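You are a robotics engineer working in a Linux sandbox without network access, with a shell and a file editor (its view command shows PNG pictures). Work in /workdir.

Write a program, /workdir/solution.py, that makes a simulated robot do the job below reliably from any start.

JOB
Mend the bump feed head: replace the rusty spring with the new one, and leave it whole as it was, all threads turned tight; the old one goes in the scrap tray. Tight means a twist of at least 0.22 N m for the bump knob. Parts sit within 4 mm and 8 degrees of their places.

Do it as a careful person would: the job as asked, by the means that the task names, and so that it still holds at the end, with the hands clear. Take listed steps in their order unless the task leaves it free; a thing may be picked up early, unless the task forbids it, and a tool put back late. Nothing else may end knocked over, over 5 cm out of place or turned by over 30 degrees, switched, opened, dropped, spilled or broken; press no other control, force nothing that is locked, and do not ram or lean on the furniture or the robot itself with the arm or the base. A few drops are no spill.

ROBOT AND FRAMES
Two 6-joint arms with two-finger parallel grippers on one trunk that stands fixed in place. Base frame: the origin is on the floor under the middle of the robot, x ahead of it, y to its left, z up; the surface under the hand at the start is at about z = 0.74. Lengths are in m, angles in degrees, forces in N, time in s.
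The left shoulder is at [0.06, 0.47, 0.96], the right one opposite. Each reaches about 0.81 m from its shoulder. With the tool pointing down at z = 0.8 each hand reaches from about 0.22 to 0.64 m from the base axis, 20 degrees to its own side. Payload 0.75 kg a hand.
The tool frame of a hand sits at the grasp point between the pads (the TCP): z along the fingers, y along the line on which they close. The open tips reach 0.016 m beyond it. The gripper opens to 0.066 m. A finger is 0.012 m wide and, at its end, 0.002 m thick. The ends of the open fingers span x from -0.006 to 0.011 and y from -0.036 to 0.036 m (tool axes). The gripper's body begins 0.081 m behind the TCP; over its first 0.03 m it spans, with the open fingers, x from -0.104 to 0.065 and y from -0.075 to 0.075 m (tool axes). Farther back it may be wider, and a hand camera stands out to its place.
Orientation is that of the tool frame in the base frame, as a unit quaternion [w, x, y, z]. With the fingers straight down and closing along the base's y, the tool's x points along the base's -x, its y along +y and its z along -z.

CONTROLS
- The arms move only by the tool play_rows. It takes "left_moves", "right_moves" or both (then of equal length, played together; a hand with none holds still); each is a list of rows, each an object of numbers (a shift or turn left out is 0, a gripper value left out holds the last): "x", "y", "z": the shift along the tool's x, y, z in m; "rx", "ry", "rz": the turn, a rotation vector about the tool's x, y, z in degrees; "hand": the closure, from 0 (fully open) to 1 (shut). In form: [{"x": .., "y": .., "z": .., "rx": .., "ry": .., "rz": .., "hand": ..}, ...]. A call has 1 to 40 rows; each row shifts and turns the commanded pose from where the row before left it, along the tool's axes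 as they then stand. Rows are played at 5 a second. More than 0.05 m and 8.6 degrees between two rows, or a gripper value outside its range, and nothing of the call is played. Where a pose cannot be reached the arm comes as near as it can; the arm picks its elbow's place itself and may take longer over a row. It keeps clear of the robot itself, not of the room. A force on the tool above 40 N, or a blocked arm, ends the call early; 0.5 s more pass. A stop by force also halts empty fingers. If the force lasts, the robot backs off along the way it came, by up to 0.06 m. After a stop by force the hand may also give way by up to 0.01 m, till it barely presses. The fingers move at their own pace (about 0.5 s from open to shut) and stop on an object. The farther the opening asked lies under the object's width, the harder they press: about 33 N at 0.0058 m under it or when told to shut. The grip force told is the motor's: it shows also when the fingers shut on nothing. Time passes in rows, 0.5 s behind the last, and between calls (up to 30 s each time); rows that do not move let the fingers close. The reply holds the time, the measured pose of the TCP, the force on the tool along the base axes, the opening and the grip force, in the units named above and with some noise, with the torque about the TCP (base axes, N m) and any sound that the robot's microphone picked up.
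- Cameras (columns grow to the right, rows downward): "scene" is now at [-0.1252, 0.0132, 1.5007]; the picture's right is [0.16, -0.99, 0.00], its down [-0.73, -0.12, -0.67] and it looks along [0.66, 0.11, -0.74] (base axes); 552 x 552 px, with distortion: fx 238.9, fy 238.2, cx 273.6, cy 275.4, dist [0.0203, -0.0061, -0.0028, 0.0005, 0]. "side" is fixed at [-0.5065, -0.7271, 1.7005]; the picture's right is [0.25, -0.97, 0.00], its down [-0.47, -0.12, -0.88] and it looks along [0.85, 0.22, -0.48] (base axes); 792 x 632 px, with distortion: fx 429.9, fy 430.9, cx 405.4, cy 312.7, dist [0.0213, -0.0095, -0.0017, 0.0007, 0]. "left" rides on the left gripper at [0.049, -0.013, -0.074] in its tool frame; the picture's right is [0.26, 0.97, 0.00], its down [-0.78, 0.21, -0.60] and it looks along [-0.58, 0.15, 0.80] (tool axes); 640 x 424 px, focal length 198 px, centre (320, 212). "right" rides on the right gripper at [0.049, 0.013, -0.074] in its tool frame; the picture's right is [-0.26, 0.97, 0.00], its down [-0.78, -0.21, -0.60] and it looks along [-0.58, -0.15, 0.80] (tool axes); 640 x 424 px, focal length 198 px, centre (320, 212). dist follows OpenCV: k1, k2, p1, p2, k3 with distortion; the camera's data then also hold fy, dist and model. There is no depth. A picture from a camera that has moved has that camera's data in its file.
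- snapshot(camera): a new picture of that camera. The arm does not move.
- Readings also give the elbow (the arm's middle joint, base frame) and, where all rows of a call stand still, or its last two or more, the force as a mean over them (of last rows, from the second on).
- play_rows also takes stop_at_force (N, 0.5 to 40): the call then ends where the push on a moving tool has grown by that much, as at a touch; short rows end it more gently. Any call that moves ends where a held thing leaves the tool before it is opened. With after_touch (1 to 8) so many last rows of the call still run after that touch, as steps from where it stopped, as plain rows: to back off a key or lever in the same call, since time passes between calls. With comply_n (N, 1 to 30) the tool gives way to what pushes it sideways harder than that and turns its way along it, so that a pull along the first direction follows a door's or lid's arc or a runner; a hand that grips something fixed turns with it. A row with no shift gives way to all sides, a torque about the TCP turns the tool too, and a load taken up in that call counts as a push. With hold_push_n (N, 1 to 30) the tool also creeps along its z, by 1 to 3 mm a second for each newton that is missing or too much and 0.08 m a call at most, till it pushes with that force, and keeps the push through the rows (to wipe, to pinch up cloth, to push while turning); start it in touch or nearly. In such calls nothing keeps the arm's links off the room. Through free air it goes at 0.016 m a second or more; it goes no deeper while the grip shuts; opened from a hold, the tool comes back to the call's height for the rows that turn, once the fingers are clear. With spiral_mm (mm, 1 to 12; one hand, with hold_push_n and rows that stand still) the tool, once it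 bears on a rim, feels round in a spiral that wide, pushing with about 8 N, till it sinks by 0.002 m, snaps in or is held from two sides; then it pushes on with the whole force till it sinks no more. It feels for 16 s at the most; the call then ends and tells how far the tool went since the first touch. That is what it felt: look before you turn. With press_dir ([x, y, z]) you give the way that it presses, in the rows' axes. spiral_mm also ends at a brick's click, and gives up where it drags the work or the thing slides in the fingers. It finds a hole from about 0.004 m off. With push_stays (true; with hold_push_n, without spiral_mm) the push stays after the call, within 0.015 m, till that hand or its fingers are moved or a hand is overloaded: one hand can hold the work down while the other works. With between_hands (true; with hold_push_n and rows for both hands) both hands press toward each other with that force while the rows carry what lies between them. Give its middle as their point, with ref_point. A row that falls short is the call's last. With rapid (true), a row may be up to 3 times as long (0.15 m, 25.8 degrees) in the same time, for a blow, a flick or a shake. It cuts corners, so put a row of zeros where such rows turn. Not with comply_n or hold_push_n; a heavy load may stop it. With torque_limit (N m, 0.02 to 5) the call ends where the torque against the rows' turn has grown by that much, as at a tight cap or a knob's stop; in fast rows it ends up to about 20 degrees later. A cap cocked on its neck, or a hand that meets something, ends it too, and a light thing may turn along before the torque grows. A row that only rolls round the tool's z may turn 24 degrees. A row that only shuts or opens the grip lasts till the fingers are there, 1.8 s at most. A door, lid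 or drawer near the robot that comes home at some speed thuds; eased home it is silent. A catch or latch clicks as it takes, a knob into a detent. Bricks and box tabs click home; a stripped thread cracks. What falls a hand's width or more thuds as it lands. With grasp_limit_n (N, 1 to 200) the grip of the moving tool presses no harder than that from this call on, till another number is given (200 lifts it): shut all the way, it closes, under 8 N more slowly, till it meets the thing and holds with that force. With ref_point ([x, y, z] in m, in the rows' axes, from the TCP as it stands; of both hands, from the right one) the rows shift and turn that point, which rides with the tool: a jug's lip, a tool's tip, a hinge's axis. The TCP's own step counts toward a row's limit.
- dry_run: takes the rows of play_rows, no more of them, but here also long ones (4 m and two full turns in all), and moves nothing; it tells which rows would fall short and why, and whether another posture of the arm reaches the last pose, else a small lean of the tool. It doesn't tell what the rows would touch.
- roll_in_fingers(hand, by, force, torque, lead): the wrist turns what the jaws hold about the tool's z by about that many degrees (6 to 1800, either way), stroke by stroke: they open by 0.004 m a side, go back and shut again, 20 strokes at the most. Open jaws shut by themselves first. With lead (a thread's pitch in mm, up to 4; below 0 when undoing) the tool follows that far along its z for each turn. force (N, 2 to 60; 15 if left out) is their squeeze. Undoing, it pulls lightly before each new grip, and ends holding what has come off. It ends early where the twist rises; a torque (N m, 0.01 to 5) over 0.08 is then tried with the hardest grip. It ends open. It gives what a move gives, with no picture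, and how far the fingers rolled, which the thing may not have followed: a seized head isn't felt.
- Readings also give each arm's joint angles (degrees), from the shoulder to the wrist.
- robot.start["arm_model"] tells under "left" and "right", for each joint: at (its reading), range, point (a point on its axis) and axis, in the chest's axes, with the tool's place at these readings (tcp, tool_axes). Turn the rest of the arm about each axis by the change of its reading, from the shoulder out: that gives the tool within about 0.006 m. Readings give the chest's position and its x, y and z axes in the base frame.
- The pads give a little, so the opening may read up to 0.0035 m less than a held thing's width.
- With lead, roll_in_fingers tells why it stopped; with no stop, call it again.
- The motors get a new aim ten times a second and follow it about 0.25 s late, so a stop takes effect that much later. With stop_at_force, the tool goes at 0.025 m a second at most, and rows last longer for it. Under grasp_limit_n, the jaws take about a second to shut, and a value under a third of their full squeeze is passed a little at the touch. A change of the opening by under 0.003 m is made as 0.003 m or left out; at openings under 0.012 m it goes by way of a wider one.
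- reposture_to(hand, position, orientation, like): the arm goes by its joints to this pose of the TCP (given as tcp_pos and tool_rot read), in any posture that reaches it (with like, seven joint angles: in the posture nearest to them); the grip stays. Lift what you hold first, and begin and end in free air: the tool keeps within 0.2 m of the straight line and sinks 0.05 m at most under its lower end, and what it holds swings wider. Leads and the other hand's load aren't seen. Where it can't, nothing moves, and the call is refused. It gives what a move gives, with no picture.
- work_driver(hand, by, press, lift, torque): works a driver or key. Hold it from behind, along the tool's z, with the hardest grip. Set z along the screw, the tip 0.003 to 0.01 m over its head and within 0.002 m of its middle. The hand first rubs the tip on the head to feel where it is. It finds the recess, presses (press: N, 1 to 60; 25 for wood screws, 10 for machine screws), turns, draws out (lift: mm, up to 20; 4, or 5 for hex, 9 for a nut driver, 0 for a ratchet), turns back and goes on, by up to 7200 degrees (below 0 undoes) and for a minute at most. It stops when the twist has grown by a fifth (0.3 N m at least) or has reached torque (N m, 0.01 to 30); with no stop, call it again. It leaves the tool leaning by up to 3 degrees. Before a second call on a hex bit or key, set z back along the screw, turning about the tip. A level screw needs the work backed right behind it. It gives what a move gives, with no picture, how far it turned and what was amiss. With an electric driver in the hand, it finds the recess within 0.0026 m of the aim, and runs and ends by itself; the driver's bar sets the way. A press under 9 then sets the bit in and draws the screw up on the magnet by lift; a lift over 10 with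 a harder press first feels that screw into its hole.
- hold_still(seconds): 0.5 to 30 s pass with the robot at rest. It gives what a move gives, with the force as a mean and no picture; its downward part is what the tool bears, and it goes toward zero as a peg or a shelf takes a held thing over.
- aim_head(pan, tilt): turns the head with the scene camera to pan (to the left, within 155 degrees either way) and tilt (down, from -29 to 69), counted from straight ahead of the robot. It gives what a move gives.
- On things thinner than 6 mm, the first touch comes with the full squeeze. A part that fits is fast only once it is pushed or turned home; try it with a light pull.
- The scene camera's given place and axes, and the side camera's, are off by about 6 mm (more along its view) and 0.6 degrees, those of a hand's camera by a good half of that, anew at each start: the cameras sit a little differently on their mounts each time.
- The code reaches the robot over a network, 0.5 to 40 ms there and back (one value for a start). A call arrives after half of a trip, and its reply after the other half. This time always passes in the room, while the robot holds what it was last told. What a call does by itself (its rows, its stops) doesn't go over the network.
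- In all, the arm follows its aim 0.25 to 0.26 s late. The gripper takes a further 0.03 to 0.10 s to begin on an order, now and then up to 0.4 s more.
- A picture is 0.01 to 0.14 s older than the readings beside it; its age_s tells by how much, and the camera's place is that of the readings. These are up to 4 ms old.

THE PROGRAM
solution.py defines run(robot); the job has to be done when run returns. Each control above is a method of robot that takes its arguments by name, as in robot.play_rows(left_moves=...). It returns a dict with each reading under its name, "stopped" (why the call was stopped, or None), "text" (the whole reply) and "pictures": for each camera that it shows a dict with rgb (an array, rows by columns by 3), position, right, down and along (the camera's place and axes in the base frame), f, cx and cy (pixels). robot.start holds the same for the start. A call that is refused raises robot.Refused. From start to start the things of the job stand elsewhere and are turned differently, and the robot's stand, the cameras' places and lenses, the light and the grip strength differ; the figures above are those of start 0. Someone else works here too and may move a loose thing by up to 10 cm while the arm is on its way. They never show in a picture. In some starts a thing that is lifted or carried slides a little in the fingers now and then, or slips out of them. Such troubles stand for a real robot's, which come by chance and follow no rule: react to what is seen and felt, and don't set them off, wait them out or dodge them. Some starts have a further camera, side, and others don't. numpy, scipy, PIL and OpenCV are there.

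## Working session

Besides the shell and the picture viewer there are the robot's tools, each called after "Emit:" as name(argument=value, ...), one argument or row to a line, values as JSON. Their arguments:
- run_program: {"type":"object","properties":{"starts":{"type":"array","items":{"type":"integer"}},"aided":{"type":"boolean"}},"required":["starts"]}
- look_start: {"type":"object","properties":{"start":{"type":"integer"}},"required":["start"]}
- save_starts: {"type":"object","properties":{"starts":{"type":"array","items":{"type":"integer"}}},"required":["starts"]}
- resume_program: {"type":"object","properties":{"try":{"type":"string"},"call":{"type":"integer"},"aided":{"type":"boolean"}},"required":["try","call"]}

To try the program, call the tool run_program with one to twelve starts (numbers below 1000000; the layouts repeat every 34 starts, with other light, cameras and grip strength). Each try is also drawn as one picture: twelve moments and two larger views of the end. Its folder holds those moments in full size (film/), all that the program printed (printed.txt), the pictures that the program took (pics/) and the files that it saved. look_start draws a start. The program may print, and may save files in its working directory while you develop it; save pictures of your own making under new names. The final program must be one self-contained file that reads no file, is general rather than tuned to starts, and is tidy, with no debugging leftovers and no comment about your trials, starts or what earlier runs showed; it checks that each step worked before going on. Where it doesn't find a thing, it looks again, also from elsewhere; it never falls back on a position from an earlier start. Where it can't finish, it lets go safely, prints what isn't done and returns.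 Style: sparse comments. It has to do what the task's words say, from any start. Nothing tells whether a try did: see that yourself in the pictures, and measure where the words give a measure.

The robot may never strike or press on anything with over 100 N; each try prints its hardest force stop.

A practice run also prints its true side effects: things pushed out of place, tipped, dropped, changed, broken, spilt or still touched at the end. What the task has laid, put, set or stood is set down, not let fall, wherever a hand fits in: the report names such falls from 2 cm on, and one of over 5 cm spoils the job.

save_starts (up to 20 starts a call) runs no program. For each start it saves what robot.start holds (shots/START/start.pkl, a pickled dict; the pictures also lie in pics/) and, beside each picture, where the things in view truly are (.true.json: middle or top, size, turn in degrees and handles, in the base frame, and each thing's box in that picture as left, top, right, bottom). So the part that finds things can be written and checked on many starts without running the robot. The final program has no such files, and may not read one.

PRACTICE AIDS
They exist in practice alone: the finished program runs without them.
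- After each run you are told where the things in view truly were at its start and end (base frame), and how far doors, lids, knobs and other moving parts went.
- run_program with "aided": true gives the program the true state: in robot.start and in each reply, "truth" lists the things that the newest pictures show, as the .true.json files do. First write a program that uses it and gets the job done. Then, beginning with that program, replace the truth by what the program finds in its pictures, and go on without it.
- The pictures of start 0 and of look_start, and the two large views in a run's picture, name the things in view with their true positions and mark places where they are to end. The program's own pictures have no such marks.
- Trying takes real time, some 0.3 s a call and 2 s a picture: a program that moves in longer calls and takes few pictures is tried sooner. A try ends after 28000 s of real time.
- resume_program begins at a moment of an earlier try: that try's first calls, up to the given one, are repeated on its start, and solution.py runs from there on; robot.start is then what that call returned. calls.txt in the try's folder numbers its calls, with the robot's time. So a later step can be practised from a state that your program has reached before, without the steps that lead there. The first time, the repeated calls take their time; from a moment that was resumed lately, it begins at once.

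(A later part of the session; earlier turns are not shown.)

```bash
cd /workdir && cat dev/c_arm.py dev/d_table.py
```

```text
JOINTS = [0, 1, 3, 4, 5, 6]
LEAST_MOVE = np.array([0.025, 0.04, 0.05, 0.04, 0.04, 0.5]) * DEG
OPEN = 0.066
WRIST = 0.2


class Kinematics:
    def __init__(self, start, side):
        model = start['arm_model'][side]
        chest = np.array(start['chest position'])
        self.zero = np.array(model['at'])[JOINTS] * DEG
        self.limits = np.array(model['range'])[JOINTS] * DEG
        self.points = np.array(model['point'])[JOINTS] + chest
        self.axes = np.array(model['axis'])[JOINTS]
        self.axes /= norm(self.axes, axis=1)[:, None]
        self.tool = frame(model['tcp'] + chest, turn(rotvec(np.array(model['tool_axes']).T)))
        self.shoulder = self.points[1]
        self.sense = -np.sign(self.axes[5] @ self.tool[:3, 2])

    def forward(self, q):
        """The tool's pose and the Jacobian."""
        T, axes, points = np.eye(4), [], []
        for point, axis, R in zip(self.points, self.axes, turn(self.axes * (q - self.zero)[:, None])):
            axes.append(T[:3, :3] @ axis)
            points.append(apply(T, point))
            T = T @ frame(point - R @ point, R)
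        T = T @ self.tool
        return T, np.c_[np.cross(axes, T[:3, 3] - points), axes].T

    def solve(self, T, q):
        """Joint angles for pose T, starting from q, or None where it is out of reach."""
        low, high = (self.limits + [3 * DEG, -3 * DEG]).T
        low[2] = 26 * DEG
        for _ in range(40):
            now, J = self.forward(q)
            error = difference(T, now)
            if norm(error) < 1e-6:
                return q
            step = np.linalg.solve(J.T @ J + 1e-7 * np.eye(6), J.T @ error)
            q = np.clip(q + step * min(1, 0.4 / abs(step).max()), low, high)
        return None


class Arm:
    """One arm: moves to true poses, making up for joint friction and for errors in the readings."""

    def __init__(self, robot, side):
        self.robot, self.side = robot, side
        self.kin = Kinematics(robot.start, side)
        self.take(robot.start)
        self.aim = self.goal = self.q
        self.held = self.grip = None
        # Each joint stops short of its aim by a lag, plus a slack against the way that it moved.
        self.lag, self.slack = np.zeros(6), np.array([0.4, 0.8, 0.3, 0.15, 0.2, 0.6]) * DEG
        self.friction_doubt = np.array([np.diag([0.6 * DEG, 0.35 * s]) ** 2 for s in self.slack])
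        self.origin, self.located = np.array([0.4, 0.0, TABLE]), False
        sd = np.r_[[1.5 * DEG] * 6, [30 * MM] * 2, 3 * MM, 5 * DEG, [0.4 * MM] * 3, [0.2 * DEG] * 3,
                   [0.01] * 9, [3 * DEG] * 9]
        self.weights, self.doubt, self.offset = np.zeros(len(sd)), np.diag(sd ** 2), np.zeros(6)
        shot = robot.start['pictures'].get(side) or robot.snapshot(camera=side)['pictures'][side]
        self.given_mount = inverse(self.read) @ Picture(shot).given
        self.mount = fit_mount(Picture(shot), self.given_mount, self.gap)
        self.first_picture = self.picture(shot)

    def take(self, reply):
        self.reply = reply
        q, place = np.array(self.value('joint angles'))[JOINTS] * DEG, np.array(self.value('tcp_pos'))
        T, J = self.kin.forward(q)
        J, error = J[:3] / (0.1 * MM), (place - T[:3, 3]) / (0.1 * MM)
        self.q = q + np.linalg.solve(J.T @ J + np.eye(6) / (0.03 * DEG) ** 2, J.T @ error)
        self.read = frame(place, self.kin.forward(self.q)[0][:3, :3])
        self.gap, self.force = self.value('finger_gap'), np.array(self.value('contact_force'))

    def value(self, key):
        return self.reply[f'{self.side}_{key}']

    def basis(self, q):
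        """How the error of the read pose depends on joint offsets, on the head's place and on the tool's."""
        T, J = self.kin.forward(q)
        arm, R = T[:3, 3] - self.origin, T[:3, :3]
        place = np.c_[np.eye(6)[:, :3], np.r_[np.cross(UP, arm), UP]]
        return np.c_[J, place, np.kron(np.eye(2), R), np.kron(np.eye(6), arm - 0.12 * UP)]

    def true_pose(self, q):
        return twisted(self.kin.forward(q)[0], self.basis(q) @ self.weights + self.offset)

    @property
    def pose(self):
        return self.true_pose(self.q)

    @property
    def shortfall(self):
        """How far the tool stands above where it was sent."""
        return self.pose[2, 3] - self.true_pose(self.goal)[2, 3]

    @property
    def roll(self):
        """The last joint's angle, counter-clockwise from above."""
        return self.kin.sense * self.q[5] / DEG

    def joints_for(self, T, q):
        for _ in range(3):
            q = self.kin.solve(twisted(T, -(self.basis(q) @ self.weights + self.offset)), q)
            if q is None:
                return None
        return q

    def posture(self, T):
        """Joint angles for a pose that the arm reaches with some bend to spare, or None."""
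        if norm(apply(T, -WRIST * UP) - self.kin.shoulder) > 0.64:
            return None
        q = self.joints_for(T, self.q * (np.arange(6) < 5))
        return q if q is not None and q[2] > 32 * DEG else None

    def picture(self, shot=None):
        pic = Picture(shot or self.robot.snapshot(camera=self.side)['pictures'][self.side])
        q = self.kin.solve(pic.given @ inverse(self.given_mount), self.q)
        pic.q = self.q if q is None else q
        pic.tool = self.true_pose(pic.q)
        pic.pose = pic.tool @ self.mount
        pic.hide_fingers(self.mount, self.gap)
        return pic

    def locate(self, pic, parts, others, search):
        """Corrects the arm's pose by a picture of fixed parts, which the others may hide."""
        B = self.basis(pic.q)
        prior = B @ self.doubt @ B.T + spread(0.5, 0.15)
        tool = twisted(self.kin.forward(pic.q)[0], B @ self.weights)
        pic.pose = tool @ self.mount
        fit = Fit(pic, lambda: pic.edges(parts, others), tool[:3, 3], prior, search)
        pic.located = bool(fit.quality > 0.5 and fit.count > 60)
        if pic.located:
            self.located = True
            gain = self.doubt @ B.T @ np.linalg.inv(prior)
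            self.weights = self.weights + gain @ fit.x
            self.doubt = self.doubt - gain @ (prior - fit.cov) @ gain.T
            self.offset = np.zeros(6)
            self.offset = difference(twisted(tool, fit.x), self.true_pose(pic.q))
        pic.tool = self.true_pose(pic.q)
        pic.pose = pic.tool @ self.mount

    def play(self, rows, **options):
        """Plays the rows; tells whether they ran to their end."""
        for i in range(0, len(rows), 40):
            self.take(self.robot.play_rows(**{self.side + '_moves': rows[i:i + 40]}, **options))
            stopped = self.reply['stopped'] or 'out of reach' in self.reply['text']
            if stopped:
                self.aim = self.goal = self.q
                self.friction_doubt[:, 0, 0] += (0.3 * DEG) ** 2
            if self.held and self.gap < (WIDTH[self.held] - 9) * MM:
                raise Failed(f'the {self.held} is not in the fingers')
            if stopped:
                return False
        return True

    def drive(self, aims, **options):
        """Plays rows that take the command through these joint angles."""
        poses = [self.kin.forward(q)[0] for q in [self.aim, *aims]]
        rows = []
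        for A, B in zip(poses, poses[1:]):
            D = inverse(A) @ B
            count = int(max(norm(D[:3, 3]) / 0.048, norm(rotvec(D[:3, :3])) / (8.4 * DEG))) + 1
            part = rotvec(D[:3, :3]) / count
            for i in range(count):
                values = np.r_[turn(-i * part) @ D[:3, 3] / count, part / DEG]
                rows.append(dict(zip(('x', 'y', 'z', 'rx', 'ry', 'rz'), map(float, values))))
        self.aim = aims[-1]
        return self.play(rows, **options)

    def follow(self, path, free=True):
        """Moves through joint angles, leading each joint by its friction in the way that it goes."""
        start = self.q if free else self.goal
        lead, aims = (self.aim - start - self.lag).clip(-self.slack, self.slack), []
        for a, b in zip([start, *path], path):
            before, lead = lead, np.where(abs(b - a) > LEAST_MOVE, np.sign(b - a) * self.slack, lead)
            if abs(lead - before)[:5].max() > 0.7 * DEG:
                aims.append(a + self.lag + lead)
            aims.append(b + self.lag + lead)
        self.goal = path[-1]
        done = self.drive(aims)
        if done and free:
            self.learn(start, lead)
        return done

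    def learn(self, start, lead):
        drift = 0.04 * DEG + 0.02 * norm((self.q - start)[:5])
        for j, P in enumerate(self.friction_doubt):
            P[0, 0] += drift ** 2
            behind, h = self.aim[j] - self.q[j], np.array([1, np.sign(lead[j])])
            miss = behind - self.lag[j] - h[1] * self.slack[j]
            if abs(lead[j]) > 0.99 * self.slack[j] and (h[1] * (self.q - start)[j] > 0.2 * DEG or h[1] * miss > 0):
                gain = P @ h / (h @ P @ h + (0.17 * DEG) ** 2)
                self.lag[j] += gain[0] * miss
                self.slack[j] = max(self.slack[j] + gain[1] * miss, 0.03 * DEG)
                P -= np.outer(gain, h @ P)

    def line(self, T, q, step):
        """Joint angles along the straight line from q to T, slowing at its end, or None."""
        now, path = self.true_pose(q), []
        d = difference(T, now)
        rows = max(norm(d[:3]) / step, norm(d[3:]) / (7.5 * DEG))
        shares = list(np.linspace(0, 1, int(rows) + 2)[1:])
        if rows * step > 0.012:
            shares.insert(-1, 1 - 0.25 / len(shares))
        for share in shares:
            q = self.joints_for(twisted(now, d * share), q)
            if q is None:
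                return None
            path.append(q)
        return path

    def move(self, *poses, step=0.03, free=True):
        """Straight lines through the poses. A move that is not free starts from the last goal, as in a guide."""
        path = [self.q if free else self.goal]
        for T in poses:
            part = self.line(T, path[-1], step)
            if part is None:
                raise Failed(f'the {self.side} arm cannot reach {T[:3, 3].round(3)}')
            path += part
        if not self.follow(path[1:], free):
            raise Failed(f'the {self.side} arm was stopped')

    def settle(self, T, across=1.0, along=1.5, tries=5):
        for _ in range(tries):
            d = difference(T, self.pose)
            if norm(d[:2]) < across * MM and abs(d[2]) < along * MM and norm(d[3:5]) < 0.8 * DEG:
                return True
            self.move(T)
        return False

    def nudge(self, shift):
        """Shifts the command as it is, to press or pull on something that does not give."""
        aim = self.joints_for(frame(shift) @ self.true_pose(self.aim), self.aim)
        if aim is None:
            raise Failed(f'the {self.side} arm is at the end of its reach')
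        self.goal = self.goal + aim - self.aim
        return self.drive([aim])

    def spin(self, degrees, rise=0.0, first=(), last=(), **options):
        """Turns the last joint, counter-clockwise from above, while the tool rises by so many mm."""
        count = int(abs(degrees) / 23) + 1
        aim = self.aim + np.eye(6)[5] * self.kin.sense * degrees * DEG
        raised_aim = self.kin.solve(self.kin.forward(aim)[0] @ frame(-rise * MM * UP), aim)
        if raised_aim is None:
            raised_aim, rise = aim, 0.0
        self.aim, self.goal = raised_aim, self.goal + raised_aim - self.aim
        row = {'z': -rise * MM / count, 'rz': -float(degrees) / count}
        return self.play([*first, *[row] * count, *last], **options)

    def heard(self, *sounds):
        return any(sound in line for line in self.reply['text'].splitlines() if line.startswith('heard')
                   for sound in sounds)

    def set_gap(self, gap):
        self.play([hand_row(gap)])


def hand_row(gap):
    return {'hand': float(np.clip(1 - gap / OPEN, 0, 1))}


# The table is charted on a grid. Things are told from its wood by a tint: pale (grey, white or black) or red.
CELL = 2 * MM
CORNER = np.array([0.1, -0.6])
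GRID = CORNER + CELL * np.stack(np.mgrid[:330, :600], -1)
PALE, RUSTY, RED = range(3)
TRAY = np.array([65.0, 50.0, 22.0])
# Radius, and height of the widest part, in mm.
LOOKS = {'spring': (12, 13, PALE), 'old spring': (12, 13, RUSTY), 'ring': (15, 7, PALE), 'spool': (41, 22, PALE),
         'cover': (54, 11, RED), 'knob': (23, 12, PALE), 'tray': (0, 18, PALE)}


def box(half, top):
    return np.array([(i * half[0], j * half[1], z) for i, j in ((1, 1), (-1, 1), (-1, -1), (1, -1)) for z in (0, top)])


def blocks(name):
    """Convex pieces (points in mm) that together enclose a thing."""
    if name == 'tray':
        return [box(TRAY + 2, TRAY[2])]
    profile = [corner[:2] for corner in PROFILES[name]]
    pieces = [np.vstack([ring_of(r0 + 2, z0, 16)[0], ring_of(r1 + 2, z1, 16)[0]])
              for (r0, z0), (r1, z1) in zip(profile, profile[1:]) if z0 != z1]
    return pieces + [box(PLATE + 2, BOLT[2]), box((35, 35), 30)] * (name == 'housing')


def fill(image, pixels, value):
    cv2.fillConvexPoly(image, cv2.convexHull(pixels.clip(-9999, 9999).round().astype(np.int32)), value)


def cells(points):
    return (points[..., :2] - CORNER) / CELL


def plan_view(pic, height, things=()):
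    """A picture laid out on a level plane: the tints of each cell, and how well it is seen."""
    hidden = pic.hidden.copy()
    for name, T in things:
        for block in blocks(name):
            fill(hidden, pic.project(apply(T, block * MM)), 1)
    points = np.dstack([GRID, np.full(GRID.shape[:2], TABLE + height * MM)])
    pixels, rays = pic.project(points).astype(np.float32), pic.pose[:3, 3] - points
    distance = norm(rays, axis=2)
    seen = cv2.remap(1 - hidden, pixels, None, cv2.INTER_NEAREST) * ramp(rays[..., 2] / distance, 0.35, 0.85)
    seen *= ramp(distance, 0.75, 0.3)
    r, g, b = np.log(cv2.remap(cv2.GaussianBlur(pic.rgb, (0, 0), 0.8), pixels, None, cv2.INTER_LINEAR) + 10.0).T
    blue, red = (b - r).T, ((r + b) / 2 - g).T
    wood = (seen > 0.1) & (blue < -0.3) & (red < 0.1)
    if wood.sum() < 500:
        return np.zeros((3, *seen.shape)), 0 * seen
    blue, red = blue - np.median(blue[wood]), red - np.median(red[wood])
    return np.array([ramp(blue, 0.1, 0.25), ramp(red, 0.05, 0.12), ramp(red, 0.2, 0.35)]), seen


def blend(views):
    seen = sum(weight for _, weight in views)
    return sum(tints * weight for tints, weight in views) / (seen + 1e-9), seen


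def shape_score(tints, seen, tint, depth):
    """How well a shape, given as the depth (mm) of each cell inside it, is tinted and ringed by wood."""
    def mean(image, mask):
        kernel = mask.astype(np.float32) / mask.sum()
        share = cv2.filter2D(known, -1, kernel, borderType=cv2.BORDER_CONSTANT)
        return cv2.filter2D(known * image.astype(np.float32), -1, kernel), share

    known = ramp(seen, 0, 0.15).astype(np.float32)
    inside, inner_share = mean(tints[tint], depth > 0)
    outside, outer_share = mean(tints.max(0), (depth < -5) & (depth > -15))
    return inside / np.maximum(inner_share, 0.6) - (outside + 0.1 * (1 - outer_share)) / np.maximum(outer_share, 0.3)


def shapes(name):
    """The outlines that a thing may have from above, by yaw."""
    radius = LOOKS[name][0] or norm(TRAY[:2])
    count = int((radius + 16) * MM / CELL)
    offsets = np.stack(np.mgrid[-count:count + 1, -count:count + 1], -1) * CELL / MM
    if name != 'tray':
        return [(0, radius - norm(offsets, axis=2))]
    return [(yaw, (TRAY[:2] - abs(offsets @ yawed(yaw)[:2, :2])).min(2)) for yaw in range(0, 180, 6)]


def candidates(name, tints, seen, near, within, least=0.3):
    """Poses on the table at which the tints match a thing, the best first."""
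    options = shapes(name)
    scores = np.array([shape_score(tints, seen, LOOKS[name][2], depth) for _, depth in options])
    away = norm(GRID - near[:2], axis=2) / within
    score, found = np.where(away < 1, scores.max(0) - 0.25 * away ** 2, 0), []
    while score.max() > least and len(found) < 4:
        i, j = np.unravel_index(score.argmax(), score.shape)
        found.append((on_table(GRID[i, j], options[scores[:, i, j].argmax()][0]), score[i, j]))
        score[norm(GRID - GRID[i, j], axis=2) < 30 * MM] = 0
    return found


def assembled(head, names=('housing', 'cover', 'knob')):
    return [(name, raised(head, SEAT[name])) for name in names]


def plate_yaw(pic, head):
    """The head, turned so that the edges of its plate match the picture best."""
    def support(T):
        points, normals = pic.edges(assembled(T)[:1], assembled(T)[1:])
        low = apply(inverse(T), points)[:, 2] < 12 * MM
        if low.sum() < 10:
            return 0
        _, g = pic.contrast(pic.project(points[low]), normals[low], 1, 0.5)
        return (g.max(1) ** 2 / (g.max(1) ** 2 + 0.2 ** 2)).sum() / (low.sum() + 20)

    return max((head @ frame(R=yawed(yaw)) for yaw in range(0, 180, 4)), key=support)


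def spot_head(pic):
    """The best match for the whole head in a picture: its pose and how well it fits."""
    best = None, 0
    for T, _ in candidates('cover', *plan_view(pic, 72), pic.pose[:3, 3], 0.6, 0.15):
        centre = apply(T, UP * 70 * MM)
        fit = Fit(pic, lambda: pic.edges(assembled(T)[1:]), centre, spread([6, 6, 12], [3, 3, 0.1]), 6)
        T = plate_yaw(pic, fit.moved(T))
        for T in (T, T @ frame(R=yawed(90))):
            fit = Fit(pic, lambda: pic.edges(assembled(T)), centre, spread([3, 3, 8], 2.5))
            score = fit.quality * min(1, fit.count / 250)
            if score > best[1] and tilt(fit.moved(T)) < 12:
                best = fit.moved(T), score
    return best


class Chart:
    """How surely each cell of the table holds something other than bare wood and the known things."""

    def __init__(self):
        self.taken, self.seen = np.ones(GRID.shape[:2]), np.zeros(GRID.shape[:2])

    def add(self, tints, seen):
        self.taken += (tints.max(0) - self.taken) * seen / (self.seen + seen + 1e-9)
        self.seen = np.minimum(self.seen + seen, 1)

    def heights(self, things):
        """Heights in mm. What is unknown is taken to rise like a leaning board."""
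        known = np.zeros(GRID.shape[:2], np.float32)
        for name, T in things:
            for block in blocks(name):
                points, layer = apply(T, block * MM), np.zeros_like(known)
                fill(layer, cells(points)[:, ::-1], (points[:, 2].max() - TABLE) / MM)
                known = np.maximum(known, layer)
        self.taken[(cv2.dilate(known, np.ones((7, 7))) > 0) & (self.seen < 0.1)] = 0
        unknown = cv2.morphologyEx(np.uint8(self.taken > 0.45), cv2.MORPH_OPEN, np.ones((4, 4)))
        return np.maximum(known, np.minimum(unknown * 5 + 1.4 * depth_in(unknown), 270))


def depth_in(mask):
    return cv2.distanceTransform(np.pad(np.uint8(mask), 1), cv2.DIST_L2, 5)[1:-1, 1:-1] * CELL / MM


def hand_points(gap):
    """Points on the underside of the gripper, in the tool frame."""
    fingers = [(x, side * (gap / MM / 2 + y), 16 - 80 * s) for s in np.linspace(0, 1, 11) for side in (-1, 1)
               for x in (-6 - 23 * s, 2, 11 + 22 * s) for y in (0, 3 + 37 * s)]
    body = [(x, y, -81) for x in np.linspace(-104, 65, 12) for y in np.linspace(-75, 75, 11)]
    camera = [(x, y, -62) for x in (35, 50, 70) for y in (-35, -12, 12, 35)]
    return np.array(fingers + body + camera) * MM


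def widened(heights):
    """The heights with a sloping skirt, so that a near miss counts too."""
    for _ in range(6):
        heights = np.maximum(heights, cv2.dilate(heights, np.ones((3, 3))) * 0.85 - 1)
    return heights


def overlap(heights, points):
    """How far (mm) the points reach down into the things on the table; negative where they clear them."""
    i, j = np.clip(cells(points).round().astype(int), 0, np.array(heights.shape) - 1).T
    return np.where(heights[i, j] > 0, heights[i, j] - (points[:, 2] - TABLE) / MM, -99).max()
```

```bash
cd /workdir && sed -n 1,260p dev/e_job.py
```

```text
STACK = ['old spring', 'ring', 'spool', 'cover', 'knob']
# The height of each part's foot (mm) just before it meets its guide.
GATE = {'spring': 94, 'ring': 94, 'spool': 76, 'cover': 84, 'knob': STUD + 2}
LEANS = (0, 12, 24, 34)
HOVER = 45
STROKE = 160
PITCH = 1.25


def nominal_grip(name, lean):
    """Where a standing part should lie in the tool frame."""
    pads = frame(UP * (GRIP[name] - 8) * MM, pointing(0, lean))
    return inverse(pads @ frame([-MM * (name != 'knob'), 0, -8 * MM]))


def opening(name):
    return min(OPEN, (WIDTH[name] + 18) * MM)


class Workshop:
    """The two arms, what is known of the things, and the skills of finding, taking and setting down."""

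    def __init__(self, robot):
        self.robot, self.chart = robot, Chart()
        self.arms = [Arm(robot, side) for side in ('left', 'right')]
        self.main, self.parked = self.arms[0], set()
        self.head, self.stack, self.loose = None, list(STACK), {}

    def other(self, arm):
        return self.arms[arm is self.arms[0]]

    def seat(self, name):
        return raised(self.head, SEAT[name])

    def things(self, but=()):
        known = assembled(self.head, ['housing', *self.stack]) + list(self.loose.items())
        known += [(arm.held, arm.pose @ arm.grip) for arm in self.arms if arm.held]
        return [(name, T) for name, T in known if name not in but]

    def heights(self, *but):
        return self.chart.heights(self.things([*but, *(arm.held for arm in self.arms)]))

    def look(self, arm, chart=True):
        """Takes a picture, and corrects the arm's pose by what it shows of the head."""
        pic = arm.picture()
        self.register(arm, pic)
        if chart:
            self.chart.add(*plan_view(pic, 0, self.things()))
        return pic

    def register(self, arm, pic):
        fixed = ['housing'] + [name for name in self.stack if name == 'cover']
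        for search in (0, 12) if arm.located else (45,):
            arm.locate(pic, assembled(self.head, fixed), self.things([*fixed, 'tray']), search)
            if pic.located:
                break

    def fit(self, pic, name, T, cov, search=0):
        """A part's pose in the picture, near T, and how well it fits."""
        others = self.things([name, 'tray'])
        fit = Fit(pic, lambda: pic.edges([(name, T)], others), apply(T, UP * 10 * MM), cov, search)
        return fit.moved(T), fit.quality

    def park(self, arm):
        if arm.side not in self.parked:
            self.go(arm, frame([0.28, 0.85 * arm.kin.shoulder[1], TABLE + 0.27], DOWN))
            self.parked.add(arm.side)

    def travel(self, arm, T):
        self.park(self.other(arm))
        self.parked.discard(arm.side)
        self.go(arm, T)

    def clear_height(self, grip=None):
        """The height of the TCP at which the hand, and what it holds, passes over the head."""
        top = SEAT['knob'] + 23 if 'knob' in self.stack else STUD
        return TABLE + (top + 12) * MM + max(16 * MM, 0 if grip is None else grip[2, 3])

    def go(self, arm, T):
        z = self.clear_height(arm.grip if arm.held else None)
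        start, end = (frame([*P[:2, 3], max(z, P[2, 3])], P[:3, :3]) for P in (arm.pose, T))
        if norm(T[:2, 3] - start[:2, 3]) < 25 * MM and abs(heading(inverse(start) @ T @ frame(R=DOWN))) < 20:
            return arm.move(T)
        q = arm.posture(end)
        swing = (0 if q is None else arm.kin.sense * q[5] / DEG) - arm.roll
        if abs(swing) > 80:
            arm.move(start)
            arm.spin(swing)
            start = arm.pose
        corners = [high for high, low in ((start, arm.pose), (end, T)) if high[2, 3] > low[2, 3] + 2 * MM]
        arm.move(*corners, T, step=0.04)

    def viewpoint(self, arm, point, height, swing=0):
        """A pose from which the hand's camera sees this point of the table."""
        out = point[:2] - arm.kin.shoulder[:2]
        for lean in (0, 10, 20, 30):
            rise = TABLE + height * MM + WRIST * np.cos(lean * DEG) - arm.kin.shoulder[2]
            reach = np.sqrt(0.565 ** 2 - rise ** 2) + WRIST * np.sin(lean * DEG)
            wanted = norm(out) - height * MM * np.tan((lean + 5) * DEG)
            if wanted < reach:
                break
        place = arm.kin.shoulder[:2] + out / norm(out) * np.clip(wanted, 0.25, reach)
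        return frame([*place, TABLE + height * MM], pointing(bearing(out), lean) @ yawed(-swing))

    def nearest_arm(self, point):
        return min(self.arms, key=lambda arm: norm(point[:2] - arm.kin.shoulder[:2]))

    def find_head(self):
        T, quality = max((spot_head(arm.first_picture) for arm in self.arms), key=lambda found: found[1])
        for x, y in [(0.4, 0.1), (0.4, -0.1), (0.4, 0.3), (0.4, -0.3), (0.52, 0.15), (0.52, -0.15), (0.28, 0.01)]:
            if quality > 0.45:
                break
            arm = self.nearest_arm(np.array([x, y]))
            self.travel(arm, self.viewpoint(arm, np.array([x, y]), 290))
            T, quality = spot_head(arm.picture())
        if quality <= 0.45:
            raise Failed('the head is not to be seen')
        self.head = on_table(T[:2, 3], bearing(T[:3, 0]))

    def survey(self):
        """Finds the head, gauges both arms on it, and finds the tray, the new spring and the free room."""
        self.find_head()
        centre, pics = self.head[:3, 3], []
        first = self.other(self.nearest_arm(centre))
        for arm in (first, self.other(first)):
            arm.origin = centre
            for height, swing in ((260, 0), (230, 45), (230, -45), (200, 0), (290, 20)):
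                self.travel(arm, self.viewpoint(arm, centre, height, swing))
                pic = self.look(arm, chart=False)
                pics += [(arm, pic)] * pic.located
                if sum(owner is arm for owner, _ in pics) == 3:
                    break
        self.main = min(self.arms, key=lambda arm: self.stretch(arm, centre))
        if not self.main.located:
            raise Failed('the head is not where it was seen')
        missing = [name for name in ('tray', 'spring') if not self.spot(name, [pic for _, pic in pics], centre, 0.45)]
        for _, pic in pics:
            self.chart.add(*plan_view(pic, 0, self.things()))
        for name in missing:
            self.search(name, centre, 0.5)

    def stretch(self, arm, point):
        """How far a point lies from the arm's shoulder, by the arm's own reckoning."""
        return norm((point - arm.pose[:3, 3] + arm.read[:3, 3] - arm.kin.shoulder)[:2])

    def spot(self, name, pics, near, within):
        """Finds a loose thing roughly, by its tint and shape."""
        views = [plan_view(pic, LOOKS[name][1], self.things([name])) for pic in pics]
        found = candidates(name, *blend(views), near, within)
        if found:
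            self.loose[name] = found[0][0]
        return bool(found)

    def search(self, name, near, within):
        """Looks for a thing from above, at one place after another."""
        self.loose.pop(name, None)
        pics = []
        for offset in [np.zeros(3), *(within * 0.55 * yawed(yaw)[:, 0] for yaw in (180, -90, 90, 0, -135, 135))]:
            point = np.clip(near + offset, [0.25, -0.45, 0], [0.55, 0.45, 1])
            arm = self.nearest_arm(point)
            self.travel(arm, self.viewpoint(arm, point, 290))
            pics.append(self.look(arm))
            if self.spot(name, pics, near, within):
                return
        raise Failed(f'the {name} is not to be seen')

    def stance(self, arm, name, place, grip, heights):
        """The tool's pose, clear of other things, for a part that stands at place and lies at grip in the hand."""
        base, points, options = frame(place) @ inverse(grip), hand_points(opening(name)), []
        natural = bearing(place - arm.kin.shoulder) - heading(base)
        for swing in range(-90, 91, 15):
            T = twisted(base, np.r_[0, 0, 0, UP * (natural + swing) * DEG], place)
            options.append((abs(swing) / 15 + max(0, overlap(heights, apply(T, points)) + 8), T))
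        for cost, T in sorted(options, key=lambda option: option[0]):
            high = frame([*T[:2, 3], max(T[2, 3], self.clear_height(grip))], T[:3, :3])
            if arm.posture(high) is not None and arm.posture(T) is not None:
                return cost, T
        return np.inf, None

    def ways_to_take(self, name):
        """Each arm and lean that reaches a loose part, the easiest first."""
        heights, place, ways = widened(self.heights(name)), self.loose[name][:3, 3], []
        for arm in self.arms:
            for lean in LEANS:
                cost, T = self.stance(arm, name, place, nominal_grip(name, lean), heights)
                if T is not None:
                    ways.append((cost + lean / 2 + 8 * (arm is not self.main or lean > 0), arm, lean, T))
        if not ways:
            raise Failed(f'the {name} is out of reach')
        return [way[1:] for way in sorted(ways, key=lambda way: way[0])]

    def see(self, arm, name):
        """Finds a loose part exactly, from close by."""
        pic, was = self.look(arm), self.loose[name]
        if not self.spot(name, [pic], was[:3, 3], 0.14):
            return False
        T, quality = self.fit(pic, name, self.loose[name], spread([4, 4, 2], 0.7), 8)
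        self.loose[name] = frame(T[:3, 3]) if quality > 0.4 else self.loose[name]
        return quality > 0.4 or norm(self.loose[name][:2, 3] - was[:2, 3]) > 20 * MM

    def take(self, name, suits=lambda arm, lean: True):
        """Picks a loose part up, if it can be in a way that suits; returns the arm and its lean."""
        for _ in range(5):
            ways = self.ways_to_take(name)
            arm, lean, T = next((way for way in ways if suits(*way[:2])), ways[0])
            was = self.loose[name][:3, 3]
            self.travel(arm, raised(T, HOVER))
            if not self.see(arm, name):
                self.search(name, was, 0.2)
            elif norm(self.loose[name][:2, 3] - was[:2]) < 12 * MM:
                self.grasp(arm, name, self.loose[name], frame(self.loose[name][:3, 3] - was) @ T)
                return arm, lean
        raise Failed(f'the {name} could not be taken')

    def grasp(self, arm, name, part, T):
        arm.set_gap(opening(name))
        arm.move(raised(T, 18), step=0.015)
        arm.move(raised(T, 6), T, step=0.01)
        arm.settle(T, 1.5, 2, 3)
        arm.set_gap(0)
        if not -6 < arm.gap / MM - WIDTH[name] < 2.5:
            raise Failed(f'the fingers did not close on the {name}')
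        arm.held, arm.grip = name, inverse(arm.pose) @ part
        arm.grip[1, 3] *= name in self.stack
        self.loose.pop(name, None)

    def check_grip(self, arm):
        """Finds how the part lies in the fingers."""
        pic = self.look(arm)
        R = np.kron(np.eye(2), pic.tool[:3, :3])
        T, quality = self.fit(pic, arm.held, pic.tool @ arm.grip, R @ spread([3, 1, 3], [1, 3, 1]) @ R.T, 5)
        if quality > 0.45:
            arm.grip = inverse(pic.tool) @ T
        return quality > 0.45

    def foot(self, arm):
        """The height of the held part's foot over the table, in mm."""
        return ((arm.pose @ arm.grip)[2, 3] - TABLE) / MM

    def lower(self, arm, height, limit, step):
        """Lowers the held part's foot to this height, step by step; stops where it meets something."""
        while arm.shortfall < limit * MM:
            goal = arm.true_pose(arm.goal)
            rest = ((goal @ arm.grip)[2, 3] - TABLE) / MM - height
            if rest < 0.5:
                break
            arm.move(raised(goal, -min(step, rest)), step=0.004, free=False)

    def release(self, arm):
        name, T = arm.held, arm.pose @ arm.grip
        arm.nudge(UP * max(0, arm.shortfall - MM))
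        arm.held = None
        arm.set_gap(opening(name))
        arm.move(raised(arm.pose, HOVER), step=0.015)
        return T

    def set_down(self, arm, T):
        name = arm.held
```

```bash
cd /workdir && sed -n 260,490p dev/e_job.py; cat dev/dbg.py dev/main.py build.sh
```

```text
        name = arm.held
        self.travel(arm, raised(T, 12))
        self.lower(arm, -14, 3.5, 5)
        self.loose[name] = frame(self.release(arm)[:3, 3])

    def put_aside(self, arm, taker):
        """Sets the held part down on a free spot, from where the taker can pick it up."""
        name, heights, centre = arm.held, self.heights(), self.head[:2, 3]
        toward = arm.kin.shoulder[:2] - centre
        near = centre + 0.12 * toward / norm(toward) if taker is arm else np.array([0.33, 0.0])
        room, places = depth_in(heights == 0)[::4, ::4] - LOOKS[name][0], GRID[::4, ::4]
        lean = tilt(frame(R=DOWN) @ arm.grip)
        spare = [0.575 + WRIST * np.sin(slant * DEG) - norm(places - one.kin.shoulder[:2], axis=2)
                 for one, slant in ((arm, lean), (taker, 0))]
        cost = norm(places - near, axis=2) / MM + 6 * np.maximum(0, max(22, 55 - LOOKS[name][0]) - room)
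        cost += 3 * np.maximum(0, 15 - spare[1] / MM) + np.where((room > 12) & (spare[0] > 0), 0, np.inf)
        heights, options = widened(heights), []
        for index in np.argsort(cost, None)[:60:3]:
            if np.isfinite(cost.flat[index]):
                extra, T = self.stance(arm, name, np.r_[places.reshape(-1, 2)[index], TABLE], arm.grip, heights)
                options.append((cost.flat[index] + 8 * extra, T))
                if extra < 3:
                    break
        cost, T = min(options, key=lambda option: option[0], default=(0, None))
        if T is None:
            raise Failed(f'there is no room for the {name}')
        self.set_down(arm, T)


class Repair(Workshop):
    def over_head(self, arm, height):
        """The tool's pose that has the held part upright on the head's axis, its foot at this height."""
        part = arm.pose @ arm.grip
        axis = np.cross(part[:3, 2], UP)
        upright = turn(axis / (norm(axis) + 1e-12) * tilt(part) * DEG)
        return frame(raised(self.head, height)[:3, 3], upright @ part[:3, :3]) @ inverse(arm.grip)

    def head_stance(self, name, grip):
        centre = self.seat(name)[:3, 3]
        T = self.stance(self.main, name, centre, grip, 0 * self.chart.seen)[1]
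        if T is None:
            raise Failed('the head is out of reach')
        return T

    def on_arbor(self, pic, name):
        """A part's pose on the head's axis, seated or caught higher up, or None."""
        found = [self.fit(pic, name, self.seat(name), spread([1.5, 1.5, 2.5], 3))]
        if found[0][1] < 0.6:
            found += [self.fit(pic, name, raised(self.head, height), spread([2, 2, 4], 15), 6)
                      for height in np.arange(SEAT[name] + 6, STUD, 6)]
        T, quality = max(found, key=lambda one: one[1])
        return T if quality > 0.4 and norm(T[:2, 3] - self.head[:2, 3]) < 8 * MM else None

    def take_off(self, name):
        arm = self.main
        T = self.head_stance(name, nominal_grip(name, 0))
        self.travel(arm, raised(T, max(35, (self.clear_height() - T[2, 3]) / MM)))
        part = self.on_arbor(self.look(arm), name)
        if part is None:
            raise Failed(f'the {name} is not to be seen in the head')
        T = frame(apply(part, UP * 5 * MM) - apply(self.seat(name), UP * 5 * MM)) @ T
        self.grasp(arm, name, part, T)
        if name == 'knob':
            self.unscrew(arm)
        elif name == 'cover':
            self.pull_off(arm)
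        self.stack.remove(name)
        T = frame(self.head[:3, 3] - (arm.pose @ arm.grip)[:3, 3] + UP * self.foot(arm) * MM) @ arm.pose
        start = self.foot(arm)
        for height in (start + 8, start + 18, start + 32, STUD + 12):
            if self.foot(arm) + 3 < height <= STUD + 12:
                arm.move(raised(T, height - start), step=0.008)
        self.check_grip(arm)
        if name == 'old spring':
            self.discard(arm)
        else:
            self.put_aside(arm, arm)

    def regrip(self, arm, roll):
        """Opens, turns the hand back to this roll and shuts it again."""
        if not arm.spin(roll - arm.roll, first=[hand_row(OPEN)], last=[hand_row(0)]):
            raise Failed('the hand was stopped at the knob')

    def unscrew(self, arm):
        start = arm.pose[2, 3]
        for stroke in range(16):
            degrees = STROKE - arm.roll
            arm.spin(degrees, PITCH * degrees / 360)
            if arm.pose[2, 3] - start > 5 * MM or stroke > 5:
                z, force = arm.pose[2, 3], arm.force[2]
                arm.nudge(15 * MM * UP)
                if arm.pose[2, 3] - z > 2 * MM and arm.force[2] > -12:
                    return
                arm.nudge(-15 * MM * UP)
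            self.regrip(arm, -STROKE)
        raise Failed('the knob does not come off')

    def pull_off(self, arm):
        start = arm.pose[2, 3]
        for _ in range(14):
            if not arm.nudge(4 * MM * UP) or arm.pose[2, 3] - start > 4 * MM:
                break
        if arm.pose[2, 3] - start < 3 * MM:
            raise Failed('the cover does not come off')

    def tray_stance(self, arm, grip):
        heights, tray = widened(self.heights('tray', 'old spring')), self.loose['tray']
        places = [apply(tray, np.array([x, y, 4]) * MM) for x in (0, -14, 14, -27, 27) for y in (0, -12, 12)]
        for place in sorted(places, key=lambda place: norm(place - tray[:3, 3])):
            if self.stretch(arm, place) < 0.6 + WRIST * np.sin(tilt(frame(R=DOWN) @ grip) * DEG):
                cost, T = self.stance(arm, 'old spring', place, grip, heights)
                if cost < 12:
                    return T
        return None

    def in_tray(self):
        offset = apply(inverse(self.loose['tray']), self.loose['old spring'][:3, 3])
        return all(abs(offset[:2]) < (TRAY[:2] - 10) * MM)

    def discard(self, arm):
        """Sets the old spring into the tray, or where the other arm can take it on."""
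        for _ in range(4):
            T, was = self.tray_stance(arm, arm.grip), self.loose['tray']
            if T is None:
                break
            self.travel(arm, frame([*T[:2, 3], self.clear_height(arm.grip)], T[:3, :3]))
            if not self.spot('tray', [self.look(arm)], was[:3, 3], 0.15):
                self.put_aside(arm, arm)
                return self.search('tray', was[:3, 3], 0.25)
            if norm(self.loose['tray'][:2, 3] - was[:2, 3]) < 10 * MM:
                T = self.tray_stance(arm, arm.grip)
                if T is not None:
                    return self.set_down(arm, T)
        self.put_aside(arm, self.other(arm))

    def scrap(self, name):
        def reaches_tray(arm, lean):
            return self.tray_stance(arm, nominal_grip(name, lean)) is not None

        for _ in range(4):
            if self.in_tray():
                return
            self.discard(self.take(name, reaches_tray)[0])
        raise Failed('the old spring is not in the tray')

    def fetch(self, name):
        """Gets a loose part into the main hand, by way of a nearer spot if need be."""
        for _ in range(4):
            arm, lean = self.take(name)
            if arm is self.main and lean == 0:
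                return
            self.put_aside(arm, self.main)
        raise Failed(f'the {name} cannot be brought to the head')

    def thread_on(self, arm):
        """Lowers the held part over the stud till it rests on something."""
        name = arm.held
        self.check_grip(arm)
        if name == 'knob':
            arm.spin(STROKE - arm.roll)
        for height in (STUD + 8, STUD + 4):
            arm.move(self.over_head(arm, height))
        arm.settle(self.over_head(arm, STUD + 4), 2, 3, 3)
        if name != 'knob':
            arm.move(self.over_head(arm, GATE[name] + 4), step=0.008)
        self.check_grip(arm)
        arm.move(self.over_head(arm, GATE[name]))
        arm.settle(self.over_head(arm, GATE[name]), 1.2, 3, 3)
        self.lower(arm, SEAT[name] - 10, 4.5, 3 if name == 'knob' else 7)
        return self.foot(arm) < (STUD - 1.2 if name == 'knob' else SEAT[name] + (6 if name == 'cover' else 3.5))

    def put_on(self, name):
        arm = self.main
        self.fetch(name)
        self.travel(arm, raised(self.head_stance(name, arm.grip), STUD + 14 - SEAT[name]))
        for _ in range(4):
            if self.thread_on(arm):
                break
            arm.move(raised(arm.pose, STUD + 14 - self.foot(arm)), step=0.008)
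        else:
            raise Failed(f'the {name} does not go on')
        if name == 'cover':
            self.press_home(arm)
        elif name == 'knob':
            self.screw_on(arm)
        self.release(arm)
        self.stack.append(name)
        if name == 'knob':
            arm.spin(-arm.roll)
        part = self.on_arbor(self.look(arm), name)
        if part is None or part[2, 3] - self.seat(name)[2, 3] > 2 * MM:
            raise Failed(f'the {name} is not seated')

    def press_home(self, arm):
        for _ in range(12):
            if not arm.nudge(-3.5 * MM * UP) or arm.heard('snap', 'click') or arm.force[2] > 36:
                break

    def screw_on(self, arm):
        """Turns the knob down and tight. A softer grip slips before the thread can come to harm."""
        arm.play([hand_row(0)], grasp_limit_n=20)
        try:
            drag = 0.0
            for _ in range(14):
                degrees = -STROKE - arm.roll
                if not arm.spin(degrees, PITCH * degrees / 360, torque_limit=0.15):
                    if self.tighten(arm, drag):
                        return
                else:
                    drag = arm.value('ft_torque')[2]
                arm.nudge(UP * max(0, arm.shortfall - 2 * MM))
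                self.regrip(arm, STROKE)
            raise Failed('the knob does not get tight')
        finally:
            arm.play([{}], grasp_limit_n=200)

    def tighten(self, arm, drag):
        for _ in range(20):
            if arm.roll < -STROKE - 8:
                break
            arm.spin(-2)
            if arm.value('ft_torque')[2] > max(drag, 0.1) + 0.33:
                return True
        return False

    def steps(self):
        return [('finding the things', self.survey, ()),
                *((f'taking the {name} out', self.take_off, (name,)) for name in reversed(STACK)),
                *((f'putting the {name} in', self.put_on, (name,)) for name in ['spring', *STACK[1:]]),
                ('scrapping the old spring', self.scrap, ('old spring',))]


import pickle, os, time, functools, traceback
np.set_printoptions(precision=1, suppress=True, linewidth=220)
SC=np.r_[[1e3]*3,[57.3]*3]
G_={'calls':0,'truth':{},'n':0,'fits':[],'t':0,'job':None}
TN={'spring':'new spring','old spring':'rusty spring','ring':'thrust ring','spool':'wound spool','cover':'head cover','knob':'bump knob','tray':'scrap tray'}
LOG=[None]
def log(*a):
    if LOG[0] is None: LOG[0]=open('log.txt','w')
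    print(f"{G_['calls']:4d} {G_['t']:5.0f}",*a,file=LOG[0],flush=True)
def say(*a): print(f"[{G_['calls']} {G_['t']:.0f}s]",*a); log('#',*a)
class Rob:
    def __init__(s,r): s.r=r; s.start=r.start; s.Refused=r.Refused; s.note(r.start)
    def note(s,rep):
        G_['t']=rep.get('t',G_['t'])
        for t in rep.get('truth',[]):
            if 'centre' in t and t['name']!='leaflet':
                old=G_['truth'].get(t['name']); G_['truth'][t['name']]=t
                if old is None or norm(np.subtract(old['centre'],t['centre']))>.0015 or abs(old['tilt']-t['tilt'])>2: log('      TRUTH',t['name'],t['centre'],'yaw',t['yaw'],'tilt',t['tilt'],t['foot_top_z'])
    def __getattr__(s,k):
        def f(**kw):
            rep=getattr(s.r,k)(**kw); G_['calls']+=1; s.note(rep); return rep
        return f
def extra(r):
    return [l for l in r['text'].split('\n') if not any(k in l for k in ('_tcp_pos','_tool_rot','_contact_force','_ft_torque','_finger_','_joint angles','_elbow','chest ','head pan','joints allow','stops so far','stopped in row','_mean force')) and not l.startswith('t: ')] or ''
def rel(T):
    J=G_['job']; o=J.head[:3,3] if J is not None and J.head is not None else np.array([0,0,TABLE]); return (T[:3,3]-o)*1e3
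def overlay(pic, fits, name, sc=2):
    im = (255*(pic.rgb[:,:,::-1]/255.)**.75).astype(np.uint8)
    im = cv2.resize(im, None, fx=sc, fy=sc, interpolation=cv2.INTER_CUBIC)
    cs,_ = cv2.findContours(cv2.resize(pic.hidden,None,fx=sc,fy=sc), cv2.RETR_LIST, cv2.CHAIN_APPROX_SIMPLE); cv2.drawContours(im, cs, -1, (255,0,255), 1)
    for f in fits:
        if not f.count: continue
        for u, h in zip(pic.project(f.points, twisted(f.start, f.x, f.about)), f.hits):
            cv2.circle(im, tuple((((u+.5)*sc-.5)*16).clip(-9e4,9e4).round().astype(int)), 14, (0,255,0) if h > .3 else (255,255,0), -1, cv2.LINE_AA, 4)
    cv2.imwrite(name, im)
def dump(name, *objs):
    class P(pickle.Pickler):
        def persistent_id(s, o):
            if isinstance(o,Rob): return 'robot'
            if isinstance(o, type) and o.__name__ in globals() and globals()[o.__name__] is o and o.__module__==Arm.__module__: return 'cls:'+o.__name__
    with open(name, 'wb') as f: P(f, 2).dump(objs)
def restore(name, robot):
    class U(pickle.Unpickler):
        def persistent_load(s, k): return robot if k == 'robot' else globals()[k[4:]]
    return U(open(name, 'rb')).load()
def hook(cls,name):
    def deco(g):
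        f=getattr(cls,name)
        setattr(cls,name,functools.wraps(f)(lambda *a,**k: g(f,*a,**k)))
    return deco
@hook(Arm,'play')
def _(f,A,rows,**o):
    try: return f(A,rows,**o)
    finally:
        who=[x.name for x in traceback.extract_stack(limit=14) if x.name not in ('_','<lambda>','drive','follow','play')]
        log('  ',A.side[0],'.'.join(who[-2:]),len(rows),'p',rel(A.pose),'e',(difference(A.pose,A.true_pose(A.goal))*SC)[:3],'F',A.force.round().astype(int),'Tz',A.value('ft_torque')[2],'gap',round(A.gap*1e3,1),f'foot {((A.pose@A.grip)[2,3]-TABLE)*1e3:.1f}' if A.held else '',(A.reply['stopped'] or '')[:200],extra(A.reply))
        if A.reply['stopped'] and 'torque grew' not in A.reply['stopped'] or 'out of reach' in A.reply['text']: say('STOP',(A.reply['stopped'] or '')[:100],extra(A.reply))
@hook(Fit,'__init__')
def _(f,F,*a,**k):
    f(F,*a,**k); G_['fits'].append(F)
def flush():
    fs=G_['fits']; G_['fits']=[]
    for pic in {id(f.pic):f.pic for f in fs if hasattr(f.pic,'no')}.values():
        mine=[f for f in fs if f.pic is pic]; overlay(pic,mine[:1]+sorted(mine[1:],key=lambda f:f.quality)[-1:],f'o{pic.no:03d}.jpg')
@hook(Arm,'picture')
def _(f,A,*a):
    flush(); pic=f(A,*a); pic.no=G_['calls']; return pic
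@hook(Workshop,'register')
def _(f,J,A,pic):
    f(J,A,pic); F=G_['fits'][-1]; log(' LOOK',A.side[0],pic.located,round(F.quality,2),F.count,F.x*SC)
    if KEEP:
        np.savez_compressed(f'k{pic.no:03d}.npz',rgb=pic.rgb,f=pic.f,centre=pic.centre,pose=pic.pose,tool=pic.tool,hidden=pic.hidden,head=J.head,names=[n for n,_ in J.things()],poses=[T for _,T in J.things()])
@hook(Workshop,'fit')
def _(f,J,pic,name,T,*a):
    r=f(J,pic,name,T,*a); log(' FIT',name,round(r[1],2),G_['fits'][-1].count,'from',rel(T),'to',rel(r[0]),'tilt',round(tilt(r[0]),1)); return r
_cand=candidates
def candidates(name,*a,**k):
    r=_cand(name,*a,**k); log(' CAND',name,[(str(rel(T)[:2]),round(bearing(T[:3,0])),round(float(s),2)) for T,s in r]); return r
def chart_png(J,name):
    h=J.heights(); im=np.dstack([J.chart.seen*100,J.chart.taken*150,np.clip(h*2+60*(h>0),0,255)])[::-1,::-1]; cv2.imwrite(name,im.astype(np.uint8))
KEEP=True


def run(robot):
    robot=Rob(robot); t0=time.time(); first=0
    if RESUME:
        job,first,G_['calls']=restore(RESUME,robot)
    else: job=Repair(robot)
    G_['job']=job
    try:
        for k,(what,step,args) in list(enumerate(job.steps()))[first:LAST]:
            dump(f's{k}.pkl',job,k,G_['calls']); log('=====',k,what)
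            step(*args)
            if k==0:
                say('head',job.head[:2,3]*1e3,job.main.side,{n:(str(rel(T)[:2]),round(bearing(T[:3,0]))) for n,T in job.loose.items()}); chart_png(job,'chart0.png')
        if LAST is None:
            for arm in job.arms: job.park(arm)
        else: dump(f's{LAST}.pkl',job,LAST,G_['calls'])
        say('DONE')
    except Exception as e:
        say('FAILED in',k,what,repr(e)); log(traceback.format_exc())
    flush()
    if job.head is not None: chart_png(job,'chart1.png')
    say('real',round(time.time()-t0),'cpu',round(time.process_time()))
#!/bin/bash
# build.sh [RESUME] [LAST]
cd /workdir; cat dev/a_geom.py dev/b_vision.py dev/c_arm.py dev/d_table.py dev/e_job.py dev/dbg.py dev/main.py > solution.py
if [ -n "$1" ]; then echo "RESUME='/workdir/runs/$1'" >> solution.py; else echo "RESUME=None" >> solution.py; fi
echo "LAST=${2:-None}" >> solution.py; python3 -m py_compile solution.py
```

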